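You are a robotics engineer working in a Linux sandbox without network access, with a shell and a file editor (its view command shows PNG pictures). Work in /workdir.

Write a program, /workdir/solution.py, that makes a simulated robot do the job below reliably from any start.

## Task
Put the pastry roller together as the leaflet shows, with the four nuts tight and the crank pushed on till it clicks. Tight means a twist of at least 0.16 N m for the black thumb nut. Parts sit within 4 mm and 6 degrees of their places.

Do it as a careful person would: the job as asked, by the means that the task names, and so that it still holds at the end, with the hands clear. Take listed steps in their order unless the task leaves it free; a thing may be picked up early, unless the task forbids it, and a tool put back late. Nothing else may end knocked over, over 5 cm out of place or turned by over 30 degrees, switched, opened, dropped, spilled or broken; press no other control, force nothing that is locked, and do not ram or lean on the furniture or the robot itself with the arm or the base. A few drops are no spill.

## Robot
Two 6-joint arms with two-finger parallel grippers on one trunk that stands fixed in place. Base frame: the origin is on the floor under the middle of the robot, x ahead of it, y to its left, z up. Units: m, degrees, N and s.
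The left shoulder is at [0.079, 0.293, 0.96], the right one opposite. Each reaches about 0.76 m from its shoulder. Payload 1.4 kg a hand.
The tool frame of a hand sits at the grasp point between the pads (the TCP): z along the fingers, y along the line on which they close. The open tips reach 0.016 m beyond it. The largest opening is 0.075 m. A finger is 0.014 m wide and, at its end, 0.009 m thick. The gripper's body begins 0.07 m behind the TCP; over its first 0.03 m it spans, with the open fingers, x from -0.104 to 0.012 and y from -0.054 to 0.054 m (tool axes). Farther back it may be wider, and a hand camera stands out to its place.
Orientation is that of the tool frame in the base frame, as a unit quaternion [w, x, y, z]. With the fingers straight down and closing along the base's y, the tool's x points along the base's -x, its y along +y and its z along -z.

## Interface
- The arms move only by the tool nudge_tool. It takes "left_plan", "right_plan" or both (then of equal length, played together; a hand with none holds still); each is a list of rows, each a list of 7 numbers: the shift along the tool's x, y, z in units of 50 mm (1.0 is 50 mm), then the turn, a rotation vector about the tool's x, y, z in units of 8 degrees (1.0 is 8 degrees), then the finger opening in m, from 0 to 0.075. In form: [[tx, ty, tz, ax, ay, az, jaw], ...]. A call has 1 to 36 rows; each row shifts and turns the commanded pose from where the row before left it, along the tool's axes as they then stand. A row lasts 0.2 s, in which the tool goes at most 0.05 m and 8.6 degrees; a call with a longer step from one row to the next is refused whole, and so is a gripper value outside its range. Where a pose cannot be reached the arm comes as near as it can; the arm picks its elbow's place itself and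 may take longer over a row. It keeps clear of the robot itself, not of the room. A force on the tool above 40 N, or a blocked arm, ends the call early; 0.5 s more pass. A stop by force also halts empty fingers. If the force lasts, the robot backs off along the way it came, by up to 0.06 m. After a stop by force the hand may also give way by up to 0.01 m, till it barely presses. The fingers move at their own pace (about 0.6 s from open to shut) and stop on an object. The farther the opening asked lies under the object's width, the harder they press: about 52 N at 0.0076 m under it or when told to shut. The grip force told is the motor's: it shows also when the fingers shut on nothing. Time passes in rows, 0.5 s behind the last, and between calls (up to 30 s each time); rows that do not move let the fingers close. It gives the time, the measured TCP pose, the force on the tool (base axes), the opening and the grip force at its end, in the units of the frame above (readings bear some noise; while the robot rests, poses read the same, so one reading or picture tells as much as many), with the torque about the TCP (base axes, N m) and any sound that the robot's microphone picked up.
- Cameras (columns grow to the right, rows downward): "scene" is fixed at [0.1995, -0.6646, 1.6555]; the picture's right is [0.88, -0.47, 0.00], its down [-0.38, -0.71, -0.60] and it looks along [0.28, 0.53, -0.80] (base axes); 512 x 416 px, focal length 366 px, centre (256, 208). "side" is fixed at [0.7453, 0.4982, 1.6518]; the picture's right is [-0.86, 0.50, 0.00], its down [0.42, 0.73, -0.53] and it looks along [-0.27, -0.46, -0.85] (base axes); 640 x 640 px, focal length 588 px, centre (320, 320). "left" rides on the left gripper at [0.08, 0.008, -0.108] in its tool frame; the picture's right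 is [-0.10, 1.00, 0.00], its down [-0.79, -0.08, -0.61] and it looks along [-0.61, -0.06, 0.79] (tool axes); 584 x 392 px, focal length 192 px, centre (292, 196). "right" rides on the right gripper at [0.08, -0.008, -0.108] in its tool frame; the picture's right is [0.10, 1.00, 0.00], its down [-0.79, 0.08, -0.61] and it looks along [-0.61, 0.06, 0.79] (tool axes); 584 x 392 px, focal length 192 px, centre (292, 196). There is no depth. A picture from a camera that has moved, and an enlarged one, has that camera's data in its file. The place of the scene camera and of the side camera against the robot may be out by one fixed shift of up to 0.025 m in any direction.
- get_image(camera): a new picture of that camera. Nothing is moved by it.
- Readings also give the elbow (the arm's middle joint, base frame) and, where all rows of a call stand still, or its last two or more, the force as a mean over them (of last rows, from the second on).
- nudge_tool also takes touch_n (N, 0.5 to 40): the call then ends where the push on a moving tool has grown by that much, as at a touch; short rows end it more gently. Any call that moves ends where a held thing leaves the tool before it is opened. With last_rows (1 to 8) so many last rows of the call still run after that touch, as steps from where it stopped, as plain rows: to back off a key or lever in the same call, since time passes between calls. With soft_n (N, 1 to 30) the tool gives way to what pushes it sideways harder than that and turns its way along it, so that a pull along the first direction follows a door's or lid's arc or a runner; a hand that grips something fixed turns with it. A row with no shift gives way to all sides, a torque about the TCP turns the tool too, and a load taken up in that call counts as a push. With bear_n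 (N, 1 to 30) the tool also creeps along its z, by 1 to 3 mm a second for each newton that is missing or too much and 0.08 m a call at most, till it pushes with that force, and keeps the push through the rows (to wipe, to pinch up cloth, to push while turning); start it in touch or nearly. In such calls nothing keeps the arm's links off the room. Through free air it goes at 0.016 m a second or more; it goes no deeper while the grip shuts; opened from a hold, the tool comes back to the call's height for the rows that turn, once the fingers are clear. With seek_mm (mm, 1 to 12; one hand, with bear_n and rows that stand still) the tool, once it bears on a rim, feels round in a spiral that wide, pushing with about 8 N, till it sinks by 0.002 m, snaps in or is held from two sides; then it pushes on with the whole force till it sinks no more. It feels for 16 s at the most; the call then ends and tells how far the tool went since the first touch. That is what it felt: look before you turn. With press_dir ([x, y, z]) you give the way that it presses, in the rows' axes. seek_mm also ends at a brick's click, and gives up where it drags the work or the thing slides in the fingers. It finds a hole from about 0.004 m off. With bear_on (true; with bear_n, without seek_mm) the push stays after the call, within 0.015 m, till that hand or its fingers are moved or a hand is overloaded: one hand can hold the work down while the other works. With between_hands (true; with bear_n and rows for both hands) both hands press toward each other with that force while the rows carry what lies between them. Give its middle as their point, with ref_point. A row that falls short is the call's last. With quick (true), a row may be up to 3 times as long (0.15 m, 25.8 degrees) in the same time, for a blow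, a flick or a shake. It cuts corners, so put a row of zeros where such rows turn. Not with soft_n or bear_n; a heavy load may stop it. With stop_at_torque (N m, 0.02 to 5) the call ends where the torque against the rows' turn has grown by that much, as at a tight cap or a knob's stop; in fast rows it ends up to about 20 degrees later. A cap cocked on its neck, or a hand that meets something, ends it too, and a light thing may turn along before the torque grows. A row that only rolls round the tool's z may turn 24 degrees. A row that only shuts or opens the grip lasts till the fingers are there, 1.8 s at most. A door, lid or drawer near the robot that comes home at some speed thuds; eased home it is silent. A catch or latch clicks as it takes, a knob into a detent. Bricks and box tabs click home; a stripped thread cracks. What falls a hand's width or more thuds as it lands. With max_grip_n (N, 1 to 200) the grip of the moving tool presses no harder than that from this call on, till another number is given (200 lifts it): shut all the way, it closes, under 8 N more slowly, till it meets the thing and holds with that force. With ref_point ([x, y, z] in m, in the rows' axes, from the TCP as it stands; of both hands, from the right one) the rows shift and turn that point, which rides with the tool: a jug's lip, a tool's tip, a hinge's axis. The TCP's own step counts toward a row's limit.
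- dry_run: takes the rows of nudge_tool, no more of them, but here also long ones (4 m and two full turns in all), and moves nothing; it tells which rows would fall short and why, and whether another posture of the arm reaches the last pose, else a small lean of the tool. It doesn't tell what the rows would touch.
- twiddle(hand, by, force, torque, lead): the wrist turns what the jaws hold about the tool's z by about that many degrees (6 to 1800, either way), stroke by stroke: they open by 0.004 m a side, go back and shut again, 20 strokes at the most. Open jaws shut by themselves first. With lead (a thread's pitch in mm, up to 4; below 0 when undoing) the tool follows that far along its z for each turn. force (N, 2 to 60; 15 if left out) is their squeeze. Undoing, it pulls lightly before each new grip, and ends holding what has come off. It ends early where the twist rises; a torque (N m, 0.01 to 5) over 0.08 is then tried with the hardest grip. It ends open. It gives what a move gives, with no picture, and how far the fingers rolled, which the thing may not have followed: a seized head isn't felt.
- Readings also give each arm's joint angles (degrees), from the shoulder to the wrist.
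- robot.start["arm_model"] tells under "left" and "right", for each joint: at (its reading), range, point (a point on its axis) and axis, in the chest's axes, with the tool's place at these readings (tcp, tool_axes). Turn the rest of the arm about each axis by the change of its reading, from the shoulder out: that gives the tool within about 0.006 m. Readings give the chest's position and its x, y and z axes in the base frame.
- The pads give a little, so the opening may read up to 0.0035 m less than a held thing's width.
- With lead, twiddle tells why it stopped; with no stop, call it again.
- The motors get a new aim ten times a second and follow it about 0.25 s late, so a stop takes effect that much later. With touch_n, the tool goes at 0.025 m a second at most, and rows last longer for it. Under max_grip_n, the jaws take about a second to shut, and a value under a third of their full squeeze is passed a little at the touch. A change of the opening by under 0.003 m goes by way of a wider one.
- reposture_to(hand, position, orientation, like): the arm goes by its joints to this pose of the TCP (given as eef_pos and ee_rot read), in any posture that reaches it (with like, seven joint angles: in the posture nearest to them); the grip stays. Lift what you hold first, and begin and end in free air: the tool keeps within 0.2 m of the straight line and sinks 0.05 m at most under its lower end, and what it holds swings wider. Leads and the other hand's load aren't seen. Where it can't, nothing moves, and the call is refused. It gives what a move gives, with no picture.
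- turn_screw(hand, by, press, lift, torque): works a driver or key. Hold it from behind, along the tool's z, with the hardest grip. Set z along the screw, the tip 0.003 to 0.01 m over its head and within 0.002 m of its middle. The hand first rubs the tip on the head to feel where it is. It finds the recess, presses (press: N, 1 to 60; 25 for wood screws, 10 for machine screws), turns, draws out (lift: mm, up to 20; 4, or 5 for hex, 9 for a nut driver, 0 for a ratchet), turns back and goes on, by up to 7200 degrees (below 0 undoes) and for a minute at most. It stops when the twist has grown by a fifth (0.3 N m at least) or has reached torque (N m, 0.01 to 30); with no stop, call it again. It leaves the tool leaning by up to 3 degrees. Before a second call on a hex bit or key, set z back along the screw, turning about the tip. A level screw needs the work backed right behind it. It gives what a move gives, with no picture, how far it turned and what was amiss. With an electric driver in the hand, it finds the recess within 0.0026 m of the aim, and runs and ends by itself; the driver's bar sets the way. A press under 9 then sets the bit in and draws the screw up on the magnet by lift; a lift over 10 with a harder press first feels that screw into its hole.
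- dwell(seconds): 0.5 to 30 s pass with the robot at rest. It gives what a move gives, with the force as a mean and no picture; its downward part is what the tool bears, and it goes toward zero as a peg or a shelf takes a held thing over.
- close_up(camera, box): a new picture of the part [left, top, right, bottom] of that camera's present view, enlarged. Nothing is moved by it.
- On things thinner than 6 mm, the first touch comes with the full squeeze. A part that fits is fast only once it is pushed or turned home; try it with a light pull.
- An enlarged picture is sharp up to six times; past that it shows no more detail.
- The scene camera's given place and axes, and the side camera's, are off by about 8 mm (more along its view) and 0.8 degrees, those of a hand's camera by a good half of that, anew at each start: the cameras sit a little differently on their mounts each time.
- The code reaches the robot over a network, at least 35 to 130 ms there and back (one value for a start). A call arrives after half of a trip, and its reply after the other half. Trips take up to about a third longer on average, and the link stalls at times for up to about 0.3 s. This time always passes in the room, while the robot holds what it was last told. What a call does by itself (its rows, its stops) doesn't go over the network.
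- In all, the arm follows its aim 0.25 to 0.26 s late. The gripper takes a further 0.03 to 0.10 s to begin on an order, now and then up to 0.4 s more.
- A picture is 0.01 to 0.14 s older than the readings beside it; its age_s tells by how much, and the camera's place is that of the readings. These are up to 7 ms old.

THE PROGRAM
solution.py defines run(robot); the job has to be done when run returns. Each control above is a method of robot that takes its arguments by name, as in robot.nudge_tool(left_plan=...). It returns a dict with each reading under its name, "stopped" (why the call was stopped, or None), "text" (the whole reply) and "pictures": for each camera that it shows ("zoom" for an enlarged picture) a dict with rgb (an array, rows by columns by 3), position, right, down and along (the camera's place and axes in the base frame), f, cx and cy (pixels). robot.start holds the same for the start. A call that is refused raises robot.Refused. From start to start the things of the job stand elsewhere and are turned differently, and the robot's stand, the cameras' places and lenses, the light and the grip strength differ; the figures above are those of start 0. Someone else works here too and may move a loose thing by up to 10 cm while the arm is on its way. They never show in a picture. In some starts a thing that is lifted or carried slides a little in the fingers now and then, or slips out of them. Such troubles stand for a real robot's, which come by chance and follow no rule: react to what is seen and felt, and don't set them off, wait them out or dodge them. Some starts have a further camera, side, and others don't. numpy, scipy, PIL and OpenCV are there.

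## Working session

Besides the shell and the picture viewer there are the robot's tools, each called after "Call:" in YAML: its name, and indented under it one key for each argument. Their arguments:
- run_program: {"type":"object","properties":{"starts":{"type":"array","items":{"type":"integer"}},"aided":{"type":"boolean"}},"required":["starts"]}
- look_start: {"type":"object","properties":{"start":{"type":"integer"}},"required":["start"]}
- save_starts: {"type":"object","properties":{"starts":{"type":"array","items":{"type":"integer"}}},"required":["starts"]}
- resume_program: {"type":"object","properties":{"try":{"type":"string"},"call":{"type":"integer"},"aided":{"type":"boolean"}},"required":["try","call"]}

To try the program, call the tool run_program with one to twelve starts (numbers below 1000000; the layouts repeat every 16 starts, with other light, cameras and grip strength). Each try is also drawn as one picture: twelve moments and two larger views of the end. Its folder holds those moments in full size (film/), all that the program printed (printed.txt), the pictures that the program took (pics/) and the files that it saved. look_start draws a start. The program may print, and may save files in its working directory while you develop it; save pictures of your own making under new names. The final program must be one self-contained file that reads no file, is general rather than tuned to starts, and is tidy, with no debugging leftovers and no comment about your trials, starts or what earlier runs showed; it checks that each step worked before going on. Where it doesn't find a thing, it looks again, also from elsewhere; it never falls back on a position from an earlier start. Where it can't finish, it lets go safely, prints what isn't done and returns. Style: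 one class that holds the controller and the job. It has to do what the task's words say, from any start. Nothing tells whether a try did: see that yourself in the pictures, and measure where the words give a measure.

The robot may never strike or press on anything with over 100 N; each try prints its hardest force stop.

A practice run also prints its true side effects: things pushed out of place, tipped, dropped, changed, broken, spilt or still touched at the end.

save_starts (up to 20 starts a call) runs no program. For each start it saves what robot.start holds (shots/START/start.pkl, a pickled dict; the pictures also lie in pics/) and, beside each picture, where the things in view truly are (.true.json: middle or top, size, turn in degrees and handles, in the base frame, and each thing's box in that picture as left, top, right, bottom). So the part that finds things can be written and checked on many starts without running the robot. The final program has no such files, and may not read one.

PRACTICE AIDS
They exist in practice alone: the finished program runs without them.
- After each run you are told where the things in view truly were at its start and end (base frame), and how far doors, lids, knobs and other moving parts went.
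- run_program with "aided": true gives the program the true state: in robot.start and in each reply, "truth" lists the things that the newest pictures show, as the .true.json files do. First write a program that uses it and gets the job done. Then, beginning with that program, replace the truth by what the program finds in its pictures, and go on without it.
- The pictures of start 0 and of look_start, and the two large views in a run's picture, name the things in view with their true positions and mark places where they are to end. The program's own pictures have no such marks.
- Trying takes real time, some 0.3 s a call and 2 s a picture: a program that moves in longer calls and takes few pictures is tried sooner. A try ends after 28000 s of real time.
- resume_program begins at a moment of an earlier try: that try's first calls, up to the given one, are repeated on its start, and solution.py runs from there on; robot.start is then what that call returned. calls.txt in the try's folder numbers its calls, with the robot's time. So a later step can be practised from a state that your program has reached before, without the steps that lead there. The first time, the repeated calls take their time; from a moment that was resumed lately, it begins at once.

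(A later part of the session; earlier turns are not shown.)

```bash
cd /workdir && wc -l src/*.py && cat src/d_ctl.py
```

```text
   225 src/a_geo.py
   356 src/b_shape.py
   248 src/c_vis.py
   633 src/d_ctl.py
   173 src/e_plan.py
   320 src/f_act.py
    89 src/g_nut.py
    40 src/h_crank.py
   114 src/i_job.py
  2198 total
# ------------------------------------------------------------------------------- the workplace

TABLE = 0.74                                 # first guess; the base's own height corrects it
BENCH = (0.15, 0.78, -0.68, 0.70)            # where parts are looked for: x0, x1, y0, y1
CELL, MAP_CORNER, MAP_SIZE = 2 * MM, np.array([-0.2, -0.9]), (580, 900)
MARGINS = np.array([1.5, 5, 12, 24]) * MM    # the grades of clearance
PACES = np.array([10, 10, 15, 25, 38]) * MM    # the length of a row at each of them
TRUNK = shape(box((-100, -420, 0), (160, 420, 876), step=None),
              *[rod((60, y, 0), (60, y, 1000), 52, step=None) for y in (300, -300)])
# The robot itself keeps these balls around its hand (x, y, z, radius) off a box around its trunk.
GUARD_BALLS = np.array([(x, y * side, z, radius) for side in (1, -1) for x, y, z, radius in (
    (2, 56, -32, 41), (-15, 38, -87, 55), (-116, 63, -66, 30), (87, 6, -147, 42))]) * MM
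GUARD_BOX = np.array([0.132, 0.42, 0.87])
KIT = {"cap": 2, "lower bearing": 2, "riser": 2, "pan": 1, "middle bearing": 2, "short roller": 2,
       "crank": 1, "nut": 4, "feed table": 1}    # both rollers look like the short one from afar
LIKELY, FOUND, PLAIN, SURE = 0.3, 0.36, 0.45, 0.55    # merits of a part that is found in pictures
HOVER = 0.045 * EZ                           # from where a lying part is approached
LIFT = shift(*np.outer(HOVER, [0, 1]))
SEAT_ROOM, STAND_ROOM = 10 * MM, 20 * MM     # how far the fingers open to let go
DETOUR = 16                                  # the cost above which a regrasp is considered
STRAIN = 30                                  # the cost above which a far part is drawn nearer
STROKE, STROKE_STEP = 210, 3                 # the longest turn of a nut in one grip, and its steps
THREAD, NUT_GAP = 1.25 * MM, 44 * MM
TIGHT = 0.36                                 # N m as read; well over the 0.16 N m that are asked for
NO_BLOCKS = np.zeros((0, 12, 4))


class Setback(Exception):
    """A step did not work out; the thing, if one is named, has to be looked for anew."""

    def __init__(self, message, thing=None):
        super().__init__(message)
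        self.thing = thing


def thing_at(kind, pose):
    """A thing in the workplace.

    Once it is built in, its seat is its pose in the base's frame; it is home when that is checked.
    """
    return Record(kind=kind, body=SHAPES[kind], pose=pose, seat=None, home=False, misses=0,
                  regrasps=0, astray=False, missing=False)


def centre_of(thing):
    return act(thing.pose, thing.body.skin).mean(0)


def resting(thing):
    """The way in which a thing lies, and the turns that set it upright."""
    return max(rests(thing.kind), key=lambda way: abs(way[0][2, :3] @ thing.pose[2, :3] + 0.01))


def map_cells(points):
    """Where points lie in a map of the workplace."""
    cells = ((points[..., :2] - MAP_CORNER) / CELL + 0.5).astype(int)
    return cells[..., 0].clip(0, MAP_SIZE[0] - 1), cells[..., 1].clip(0, MAP_SIZE[1] - 1)


class Assembler:
    """The controller of both arms and the job that they do."""

    def __init__(self, robot):
        self.robot = robot
        count = len(ARM_ERRORS)
        self.state = np.r_[np.zeros(2 * count), 0.42, 0, TABLE, 0]
        self.doubt = np.diag(np.r_[ARM_ERRORS, ARM_ERRORS, 0.3, 0.3, 0.03, 90] ** 2)
        self.arms = [Record(name=name, slots=slice(k * count, (k + 1) * count), way=np.zeros(6),
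                            stickiness=np.full(6, 0.9), jaw=0.075, load=None, grip=None, mount=None,
                            white=np.ones(3), mishaps=[])
                     for k, name in enumerate(SIDE)]
        self.base = thing_at("base", None)
        self.base.missing = True
        self.things, self.dice = [], np.random.default_rng(0)
        self.far, self.level, self.clicked, self.attempt = 0.62, None, False, None
        self.read(robot.start)
        for arm in self.arms:
            arm.aim = arm.q

    # -------------------------------------------------------------------------------- the arms

    def read(self, reply):
        self.reply = reply
        self.clicked |= "snap" in str(reply.get("heard"))
        for arm in self.arms:
            a, mirror = reply[arm.name + "_joint angles"], -SIDE[arm.name]
            arm.q = np.array([mirror * a[0], a[1], a[3], a[4], mirror * (a[5] - 90), mirror * a[6]])
            arm.gap = reply[arm.name + "_finger_gap"]

    def pose(self, arm, q=None):
        return true_pose(arm.name, arm.q if q is None else q, self.state[arm.slots])

    def joints(self, arm, pose):
        return true_joints(arm.name, pose, self.state[arm.slots])

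    def send(self, arm, aims, stride=90, **options):
        """Plays a row for each of the aims, or more if it is far or the big joints would turn by more
        than the stride; tells whether all of them ran."""
        aims = np.r_[[arm.aim], aims]
        poses = forward(arm.name, aims)[0]
        length, angle = apart(poses[:-1], poses[1:])
        excess = np.max([length / 0.046, angle / 8, np.abs(np.diff(aims.T[:3])).max(0) / stride], 0)
        aims = np.concatenate([np.linspace(a, b, 2 + int(count))[1:]
                               for a, b, count in zip(aims, aims[1:], excess)])
        for part in np.split(aims, range(36, len(aims), 36)):
            poses = forward(arm.name, np.r_[[arm.aim], part])[0]
            rows = untwist(inv(poses[:-1]) @ poses[1:]) / np.repeat([0.05, 8], 3)
            plan = [[*row, float(arm.jaw)] for row in rows.tolist()]
            try:
                self.read(self.robot.nudge_tool(**{arm.name + "_plan": plan}, **options))
            except self.robot.Refused as refusal:
                raise Setback(f"a move was refused ({refusal})") from refusal
            arm.aim = part[-1]
            if self.reply["stopped"] or "out of reach" in self.reply["text"]:
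                if not self.reply["stopped"]:
                    self.relax(arm)
                arm.aim, arm.way = arm.q, np.zeros(6)
                return False
        return True

    def relax(self, arm):
        """Takes back an aim that the arm could not reach."""
        position, orientation, like = (self.reply[arm.name + key]
                                       for key in ("_eef_pos", "_ee_rot", "_joint angles"))
        with suppress(self.robot.Refused):
            self.read(self.robot.reposture_to(hand=arm.name, position=position,
                                              orientation=orientation, like=like))

    @staticmethod
    def lag(arm, q):
        return friction(q) * arm.stickiness * arm.way

    def follow(self, arm, path, pace=0.035, rest=0, **options):
        """Moves along a path of joint angles at a pace (m a row), leading the joints' friction."""
        path = np.array(path)
        tools = forward(arm.name, path)[0]
        length, angle = apart(tools[:-1], tools[1:])
        pace = np.broadcast_to(pace, len(path))[1:]
        clock = np.r_[0, np.cumsum(np.maximum(length / pace, angle / np.minimum(6.3, 400 * pace)))]
        ticks = np.linspace(0, clock[-1], int(np.ceil(clock[-1] + 1e-6)) + 1)[1:]
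        if len(ticks) > 3:
            ticks = np.r_[ticks[:-1], clock[-1] - 0.3, clock[-1]]
        rows = np.stack([np.interp(ticks, clock, joint) for joint in path.T], 1)
        offset = arm.aim - path[0] - self.lag(arm, path[0])
        aims, turning = [], path[0]
        for q in rows:
            moves = (q - turning) * arm.way > 0
            moves |= np.abs(q - turning) > 0.07
            arm.way = np.where(moves, np.sign(q - turning), arm.way)
            turning = np.where(moves, q, turning)
            aims.append(turning + offset + self.lag(arm, turning))
        aims = np.clip(aims + aims[-1:] * rest, JOINT_LOW - OVERRUN, JOINT_HIGH + OVERRUN)
        return self.send(arm, aims, **options)

    def reach(self, arm, poses):
        """Joint angles for some poses; the tool leans outward where it has to."""
        swing, leans = self.joints(arm, poses)[:, 0], np.arange(0, 30, 0.5)[:, None]
        leaning = turn(Z, swing) @ turn(Y, -leans) @ turn(Z, -swing) @ poses
        leaning[..., :3, 3] = origin(poses)
        q = self.joints(arm, leaning)
        best = (slack(q).clip(None, 0) - 0.1 * leans).argmax(0)
        return q[best, np.arange(len(poses))].clip(JOINT_LOW, JOINT_HIGH)

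    def straight(self, arm, start, goal):
        distance, angle = apart(start, goal)
        count = 2 + int(max(distance / 0.005, angle / 2))
        return np.r_[[self.joints(arm, start)],
                     self.reach(arm, between(start, goal, np.linspace(0, 1, count)[1:]))]

    def legs(self, arm, poses):
        return np.concatenate([self.straight(arm, a, b) for a, b in zip(poses, poses[1:])])

    def glide(self, arm, goal, pace=0.015, start=None, **options):
        """Moves the tool along a straight line."""
        start = self.pose(arm) if start is None else start
        return self.follow(arm, self.straight(arm, start, goal), pace, **options)

    def settle(self, arm, goal, within, way=np.zeros(3), tries=4):
        """Corrects the tool's pose in free air till the readings agree with the goal; a joint that
        turns back shows by its overshoot how much friction it has."""
        for _ in range(tries):
            before = arm.way
            if miss(self.pose(arm), goal, way) < within or not self.glide(arm, goal):
                break
            overshoot = (arm.q - self.reach(arm, goal[None])[0]) * (arm.way - before) / 2
            arm.stickiness = np.clip(arm.stickiness - 0.25 * overshoot / friction(arm.q), 0.4, 1.25)

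    def ease(self, arm):
        """Takes the strain off the arm without moving it."""
        self.send(arm, np.linspace(arm.aim, arm.q + self.lag(arm, arm.q), 5))

    def set_jaws(self, arm, opening):
        arm.jaw = opening
        self.send(arm, np.tile(arm.aim, (2 + int(abs(opening - arm.gap) / 0.03), 1)))

    # ----------------------------------------------------------------------------- clear paths

    def standing(self, without=None):
        return [t for t in self.things
                if t is not without and not any(t is arm.load for arm in self.arms)]

    def relief(self, floor=0.025, without=None, coming=()):
        """Height maps of the workplace, one for each grade of clearance; the coming seats count
        as filled."""
        standing = self.standing(without) + [thing_at(s.kind, self.base.pose @ s.pose) for s in coming]
        bodies = [(t.body, t.pose) for t in standing] + [(TRUNK, np.eye(4))]
        solids = [act(pose, corners) for body, pose in bodies for corners in body.solids]
        heights = np.zeros(MAP_SIZE, np.float32)
        for corners in sorted(solids, key=lambda c: c[:, 2].max()):
            cells = np.round((corners[:, 1::-1] - MAP_CORNER[::-1]) / CELL * 16).astype(np.int32)
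            cv2.fillConvexPoly(heights, cv2.convexHull(cells), float(corners[:, 2].max()), shift=4)
        # Beyond the farthest part stand other things, the tall leaflet among them.
        self.far = max([self.far] + [act(t.pose, t.body.corners)[:, 0].max() for t in standing])
        beyond = MAP_CORNER[0] + CELL * np.arange(MAP_SIZE[0])[:, None] - self.far - 0.025
        heights = np.maximum(heights, self.table() + np.maximum(
            0.16 if self.level is None else floor, np.where(beyond > 0, 2.5 * beyond, -1)))
        discs = [cv2.getStructuringElement(cv2.MORPH_ELLIPSE, (2 * int(m / CELL) + 1,) * 2)
                 for m in MARGINS]
        return np.stack([cv2.dilate(heights.astype(np.float32), disc) + margin
                         for disc, margin in zip(discs, MARGINS)], -1)

    def table(self):
        return self.state[-2]

    @staticmethod
    def sunk(relief, points):
        """How deep a cloud of points lies in each of the height maps."""
        return (relief[map_cells(points)] - points[..., 2:]).max(-2)

    def shortfall(self, arm, relief, q, gap, load=None):
        """How much higher hand, forearm and load (points in the tool's frame) have to be for
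        each grade of clearance."""
        read, elbow, wrist = forward(arm.name, q)
        forearm = wrist[..., None, :] + np.linspace(0, 0.8, 18)[:, None] * (elbow - wrist)[..., None, :]
        hand = act(self.pose(arm, q), hand_skin(gap) if load is None else np.r_[hand_skin(gap), load])
        rims = self.table() + 0.014 - hand[..., :len(PALM_SKIN), 2].min(-1, keepdims=True)
        beyond = np.abs(act(read, GUARD_BALLS[:, :3])) - GUARD_BOX
        overhang = (GUARD_BALLS[:, 3:] + MARGINS) ** 2 - (beyond[..., :2].clip(0) ** 2).sum(-1)[..., None]
        guard = np.where(overhang > 0, np.sqrt(np.abs(overhang)) - beyond[..., 2:], -1).max(-2)
        return np.maximum(np.maximum(self.sunk(relief, hand), np.maximum(guard, rims)),
                          self.sunk(relief, forearm - 0.035 * EZ)[..., [2, 2, 3, 3]])

    def clearance(self, *arguments):
        """How many of the margins are kept; 0 is a collision."""
        return (self.shortfall(*arguments) < 0).sum(-1)

    def load_skin(self, arm):
        return None if arm.load is None else act(arm.grip, arm.load.body.skin)

    def route(self, arm, goal, relief):
        """The lowest clear path to the goal's joint angles, and the clearance along it."""
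        gap, load = max(arm.gap, arm.jaw), self.load_skin(arm)
        ends, best = to_polar(np.array([arm.q, goal])), (-np.inf, None, None)
        reach = UPPER_ARM + FOREARM - 0.004
        for tilt, rise, pull in zip(*grid((0, 12, 24), (-1, 0, 0.03, 0.06, 0.1, 0.15, 0.21), (0, 0.06))):
            if best[0] > (-100 if tilt else -1):
                break
            vias = ends - [0, pull, 0, tilt, 0, 0]
            vias[:, 2] = np.maximum(vias[:, 2], min(0.38, ends[:, 2].max() + rise))
            vias[:, 1] = np.clip(vias[:, 1], 0.14, np.sqrt(reach ** 2 - vias[:, 2] ** 2))
            corners = [ends[0], *(vias if rise >= 0 or pull else []), ends[1]]
            path = [ends[:1]]
            for a, b in zip(corners, corners[1:]):
                count = 1 + int(norm((b - a) * [0.008, 1, 1, 0.004, 0.004, 0.002]) / 0.011)
                path.append(np.linspace(a, b, count + 1)[1:])
            limits = np.minimum(JOINT_LOW, arm.q), np.maximum(JOINT_HIGH, arm.q)
            path = np.clip(from_polar(np.concatenate(path)), *limits)
            grades = self.clearance(arm, relief, path, gap, load)
            places = origin(self.pose(arm, path))
            wanted = np.minimum(*(grades[k] + norm(places - places[k], axis=1) // 0.035
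                                  for k in (0, -1))).clip(0, len(MARGINS))
            merit = -np.sum(np.maximum(0, wanted - grades) * np.where(grades, 1, 100))
            if merit > best[0]:
                best = merit, path, grades
        return best[1:] if best[0] > -100 else (None, None)
< truncated lines 287-384 >
...---------------- calibration

    def calibrate_mount(self, arm):
        """Finds the camera's place on the hand from the fingers, and its colour cast."""
        picture = self.photo(arm, (146, 150, 438, 346))
        picture.blocks, fingers = NO_BLOCKS, fingers_shape(arm.gap)
        doubt = spread(np.array([4, 4, 8]), 0.3, inv(arm.mount))
        starts = arm.mount[:3, :3] @ np.array(grid((-6, 0, 6), (-6, 0, 6), (-6, 6))) * MM
        best = max((fit(fingers, start, [picture], doubt, (3, 1.5, 0.7, 0.3), mean=picture.tool)
                    for start in picture.tool @ shift(*starts)), key=lambda found: found.score)
        if best.score > 0.5:
            arm.mount = inv(best.pose) @ picture.pose
        backs = np.stack(grid([7 * MM], (arm.gap / 2 + 6 * MM) * np.array([1, -1]),
                              np.linspace(-35, -15, 20) * MM), 1)
        grey = np.median(sample(picture.smooth, project(picture, act(best.pose, backs))[None])[0], 0)
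        arm.white = (grey / grey.mean()).astype(np.float32)
        return best.score > 0.5

    def base_pose(self, state):
        return shift(*np.moveaxis(state[..., -4:-1], -1, 0)) @ turn(Z, state[..., -1])

    def sight_base(self, pictures, widths=(3, 1.5, 0.7, 0.4), start=None, least=0.3):
        """Fits the base in pictures from one posture and updates the calibration with that.

        Gives the fit, with the base's pose as the hand has to take it in this posture.
        """
        arm, q = pictures[0].arm, pictures[0].q
        tool, base = self.register(pictures[0]).tool, self.base_pose(self.state)
        for picture in pictures[1:]:
            self.register(picture)
        nudges = np.r_[ARM_ERRORS, ARM_ERRORS, MM, MM, MM, 1] * 0.01
        states = self.state + np.diag(nudges)
        seen = inv(base) @ tool @ inv(true_pose(arm.name, q, states[:, arm.slots]))
        slopes = untwist(seen @ self.base_pose(states)).T / nudges
        wobble = slopes[:, arm.slots][:, -6:]
        self.doubt[-4:, -4:] += np.diag([0.2 * MM, 0.2 * MM, 0, 0.05]) ** 2
        doubt = slopes @ self.doubt @ slopes.T + wobble @ spread(0.8, 0.15) @ wobble.T
        built = [t for t in self.things if t.home and t.kind in BLOCKS]
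        body = combined([(self.base.body, np.eye(4))] + [(t.body, t.seat) for t in built])
        found = fit(body, base if start is None else start, pictures, doubt, widths,
                    self.blocks(self.base, *built), base)
        found.good = found.score > least and found.share > 0.03
        if not found.good:
            found.pose = base
            return found
        gain = self.doubt @ slopes.T @ inv(doubt)
        left = inv(inv(doubt) + found.information) + spread(0.2, 0.03)
        self.state = self.state + gain @ untwist(inv(base) @ found.pose)
        self.doubt = self.doubt - gain @ (doubt - left) @ gain.T
        self.base.pose = self.base_pose(self.state)
        for thing in self.things:
            if thing.home:
                thing.pose = self.base.pose @ thing.seat
        found.pose = self.pose(arm, q) @ inv(tool) @ found.pose
        return found

    def find_base(self, arm):
        """Searches for the base from several places; gives the picture that shows it."""
        body, rest = self.base.body, shift(z=self.table())
        known = [] if self.base.pose is None else [self.base.pose]
        for place in known + [shift(0.42, y * SIDE[arm.name]) @ rest for y in (0.12, -0.1, 0.35)]:
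            self.look_at(arm, origin(place), 0.42)
            for glimpse in known + sweep(body, rest, self.photo(arm), BENCH, 1):
                if norm(origin(glimpse - place)) > 0.04:
                    self.look_at(arm, origin(glimpse), 0.42)
                picture = self.photo_of(arm, act(glimpse, body.corners), 0.05)
                for start in sweep(body, rest, picture, around(glimpse, 0.1), 2):
                    state, doubt = self.state.copy(), self.doubt.copy()
                    if self.base.missing:
                        self.state[-4:-2], self.state[-1] = origin(start)[:2], heading(start)
                        self.doubt[-4:, -4:] += np.diag([0.05, 0.05, 0, 20]) ** 2
                    if self.sight_base([picture], (10, 7, 4, 2, 1), start, 0.38).good:
                        self.base.missing = False
                        return picture
                    self.state, self.doubt = state, doubt
        raise Setback("the base was not found", self.base)

    def calibrate(self):
        """Has each arm look at the base in several postures."""
        prior, pictures = self.doubt.copy(), []
        for arm in self.arms[::-1]:
            self.set_jaws(arm, 0.075)
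            self.photo(arm)
            self.look_at(arm, (0.42, 0.12 * SIDE[arm.name], self.table()), 0.42)
            self.calibrate_mount(arm)
            own = [self.find_base(arm)]
            for _ in range(4):
                self.look_at(arm, origin(self.base.pose) + 0.04 * EZ, 0.34, [picture.q for picture in own])
                own.append(self.photo_of(arm, act(self.base.pose, self.base.body.corners)))
                self.sight_base(own[-1:], (10, 6, 3, 1.5, 0.7))
            pictures += own
        self.doubt = prior
        for picture in pictures:
            self.sight_base([picture])
        self.things.append(self.base)

    # ----------------------------------------------------------------------- finding the parts

    def blocks(self, thing, *excepted):
        """The solids of the other things that may hide this one."""
        others = [(arm.load, self.pose(arm) @ arm.grip) for arm in self.arms if arm.load is not None]
        others += [(t, t.pose) for t in self.standing() if t.kind not in ("tray", "cradle")]
        return np.concatenate([NO_BLOCKS] + [
            planes_at(t.body, pose) for t, pose in others if norm(origin(pose - thing.pose)) < 0.25
            and not any(t is other for other in (thing, *excepted))])

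    def judge(self, thing, pictures, doubt):
        """Rates a supposed part by all the pictures, and takes its pose from the clearest one."""
        total, weights, clearest, start = 0.0, 0.0, 0.0, thing.pose
        for picture in pictures:
            if in_view(picture, act(start, thing.body.corners)).mean() < 0.45:
                continue
            blocks = self.blocks(thing)
            found = fit(thing.body, start, [picture], spread(*doubt, start), (4, 2.5, 1.5, 0.8), blocks)
            merit = found.score * (0.5 + 0.5 * colour_match(thing.body, found.pose, picture, blocks))
            total, weights = total + merit * found.share ** 2, weights + found.share ** 2
            clearness = merit * found.share * picture.f / norm(origin(picture.pose - start)) ** 0.5
            if clearness > clearest:
                thing.pose, clearest = found.pose, clearness
        thing.merit = total / (weights + 0.25)
        return thing

    @staticmethod
    def overlaps(thing, others):
        body = thing.body
        core = act(thing.pose, 0.75 * body.skin + 0.25 * body.skin.mean(0))
        width = np.ptp(body.corners, axis=0)[:2].min()
        return any(norm(centre_of(other) - centre_of(thing)) < 0.8 * width if other.kind == thing.kind else
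                   (planes_at(other.body, other.pose) @ np.c_[core, np.ones(len(core))].T
                    < 2 * MM).all(1).any(0).mean() > 0.15 for other in others)

    def search(self, kind, count, pictures, area=BENCH, astray=False):
        """The likeliest parts of a kind that the pictures show besides the known things.

        Parts that have gone astray may lie on any side, and aslant on top of something.
        """
        body, tried, chosen = SHAPES[kind], [], []
        doubt = np.array([(7, 7, 7), (6, 6, 6)] if astray else [(7, 7, 2.5), (1, 1, 5)])
        for rest, _ in rests(kind)[:None if astray else 1]:
            for picture in pictures:
                for start in sweep(body, shift(z=self.table() + 2 * MM) @ rest, picture, area, count + 1):
                    found = fit(body, start, [picture], spread(*doubt, start), (4, 2.5, 1.5, 0.8))
                    thing = thing_at(kind, found.pose)
                    if found.score < 0.42 or self.overlaps(thing, self.things + [
                            t for t in chosen if t.merit > SURE and not astray]):
                        continue
                    tried.append(self.judge(thing, pictures, doubt))
                    chosen = []
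                    for thing in sorted(tried, key=lambda t: -t.merit):
                        if thing.merit > LIKELY and not self.overlaps(thing, chosen):
                            chosen.append(thing)
                if sum(thing.merit > SURE for thing in chosen) >= count:
                    break
        return chosen[:count]

    def find_trays(self, pictures):
        """Finds the trays as grey rectangles on the table."""
        step, yaws, scores = 5 * MM, np.arange(-90, 90, 3), []
        xs, ys = (np.arange(0, size * CELL, step) + corner for size, corner in zip(MAP_SIZE, MAP_CORNER))
        points = np.stack(grid(xs, ys, [self.table() + TRAY_RIM * MM]), 1)
        grey = sum(in_view(picture, points).reshape(len(xs), -1) * (sample(
            colour_maps(picture)[TIN], project(picture, points).reshape(len(xs), -1, 2)) - 0.5)
            for picture in pictures).clip(-0.5, 0.5)
        around_middle = np.stack(grid(*[np.arange(-50, 51) * step] * 2, [0]), 1)
        for yaw in yaws:
            beyond = (np.abs(act(turn(Z, -yaw), around_middle)) - TRAY * MM)[:, :2].max(1)
            rim = np.where(np.abs(beyond) < 0.025, -np.sign(beyond), 0).reshape(101, 101)
            scores.append(cv2.filter2D(grey, -1, rim / np.abs(rim).sum()))
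        scores = np.array(scores) * ((xs > BENCH[0]) & (xs < BENCH[1]))[:, None]
        for _ in range(2):
            k, i, j = np.unravel_index(scores.argmax(), scores.shape)
            if scores[k, i, j] > 0.25:
                tray = thing_at("tray", shift(xs[i], ys[j], self.table()) @ turn(Z, yaws[k]))
                tray.pose = fit(tray.body, tray.pose, pictures, spread(np.array([5, 5, 0.01]), np.array(
                    [0.01, 0.01, 2])), (5, 3.5, 2.5), self.blocks(tray)).pose
                self.things.append(tray)
            scores[:, np.hypot(xs[:, None] - xs[i], ys - ys[j]) < 0.3] = 0

    def loose(self, *kinds):
        return [t for t in self.things if t.kind in kinds and t.seat is None]

    def nearer_arm(self, point):
        return self.arms[int(point[1] < 0)]

    def name_roller(self, roller):
        """Tells from a close look which way round a roller lies, and how long its shaft is."""
        arm = self.nearer_arm(origin(roller.pose))
        self.look_at(arm, origin(roller.pose), 0.27)
        picture = self.photo_of(arm, act(roller.pose, roller.body.corners), 0.03)
        roller.pose = max((locate(roller.body, pose, picture, spread(np.array([7, 5, 3]), 2), NO_BLOCKS)
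                           for pose in roller.pose @ turn(Z, [0, 180])), key=lambda f: f.merit).pose
        stub = shape(rod((85, 0, 0), (100, 0, 0), 6, ends=(False, True), step=1))
        roller.stub = fit(stub, roller.pose, [picture], spread(0.7, 0.3), (1.2, 0.7)).score

    def overview(self, offset=0.0):
        """Pictures that cover the whole bench."""
        pictures = []
        for x, y in ((0.29, 0.2), (0.29, 0.47), (0.46, 0.47), (0.63, 0.47), (0.63, 0.2), (0.46, 0.2),
                     (0.29, -0.07), (0.29, -0.33), (0.46, -0.33), (0.63, -0.33), (0.63, -0.07), (0.46, -0.07)):
            arm = self.nearer_arm((x, y))
            if self.look_at(arm, (x, y + origin(self.base.pose)[1] + offset, self.table()), 0.4):
                pictures.append(self.photo(arm, (146, 0, 438, 196)))
        return pictures

    def survey(self):
        """Finds the parts and the trays, and marks the level ground between them."""
        pictures = []
        for offset in (0, 0.09, -0.09):
            pictures = self.overview(offset) + pictures
            for kind, count in KIT.items():
                if len(self.loose(kind)) < count:
                    self.things += self.search(kind, count - len(self.loose(kind)), pictures)
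            if len(self.loose(*KIT)) == sum(KIT.values()):
                break
        else:
            raise Setback("some of the parts were not found")
        self.find_trays(pictures)
        for thing in self.loose(*KIT):
            thing.pose = shift(z=-self.footing(thing)) @ thing.pose
        self.far, level = 0.0, np.zeros(MAP_SIZE, np.uint8)
        bounds = self.loose("base", "tray") if len(self.loose("tray")) == 2 else self.things
        corners = np.concatenate([act(t.pose, t.body.corners) for t in bounds])[:, 1::-1]
        cells = np.round((corners - MAP_CORNER[::-1]) / CELL).astype(np.int32)
        self.level = cv2.fillConvexPoly(level, cv2.convexHull(cells), 1) > 0
        rollers = self.loose("short roller")
        for roller in rollers:
            self.name_roller(roller)
            self.things.append(thing_at("cradle", roller.pose))
        longer = max(rollers, key=lambda roller: roller.stub)
        longer.kind, longer.body = "long roller", SHAPES["long roller"]

    def find_near(self, kind, guesses):
        """Looks closely for a part at some guesses and around the first; gives the likeliest."""
        spot, pictures = np.r_[origin(guesses[0])[:2], self.table() + 0.03], []
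        arm = self.nearer_arm(spot)
        for _ in range(3):
            if self.look_at(arm, spot, 0.33, [picture.q for picture in pictures]):
                pictures.append(self.photo_of(arm, spot[None], 0.14))
        found = [self.judge(thing_at(kind, pose), pictures, (6, 5)) for pose in guesses]
        found = [t for t in found if not self.overlaps(t, self.things)]
        found += self.search(kind, 1, pictures, around(guesses[0], 0.2), astray=True)
        found = sorted((t for t in found if t.merit > FOUND), key=lambda t: -t.merit)[:1]
        for t in found:
            t.pose = fit(t.body, t.pose, pictures, spread(8, 6), (4, 2.5, 1.5), self.blocks(t)).pose
        return found

    def refind(self, thing, guesses=()):
        """Looks for a part that was moved or dropped: at some guesses, around its last place, and
        then everywhere."""
        self.things = [t for t in self.things if t is not thing]
        found = self.find_near(thing.kind, [thing.pose, *guesses])
        area = BENCH[0], self.far + 0.04, *BENCH[2:]
        for offset in (0, 0.09):
            if all(t.merit < PLAIN for t in found):
                for glimpse in self.search(thing.kind, 3, self.overview(offset), area, astray=True):
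                    if all(t.merit < SURE for t in found):
                        found += [t for t in self.find_near(thing.kind, [glimpse.pose]) if t.merit > PLAIN]
        self.things.append(thing)
        if found:
            thing.pose = max(found, key=lambda t: t.merit).pose
            thing.missing, thing.astray = False, True
```

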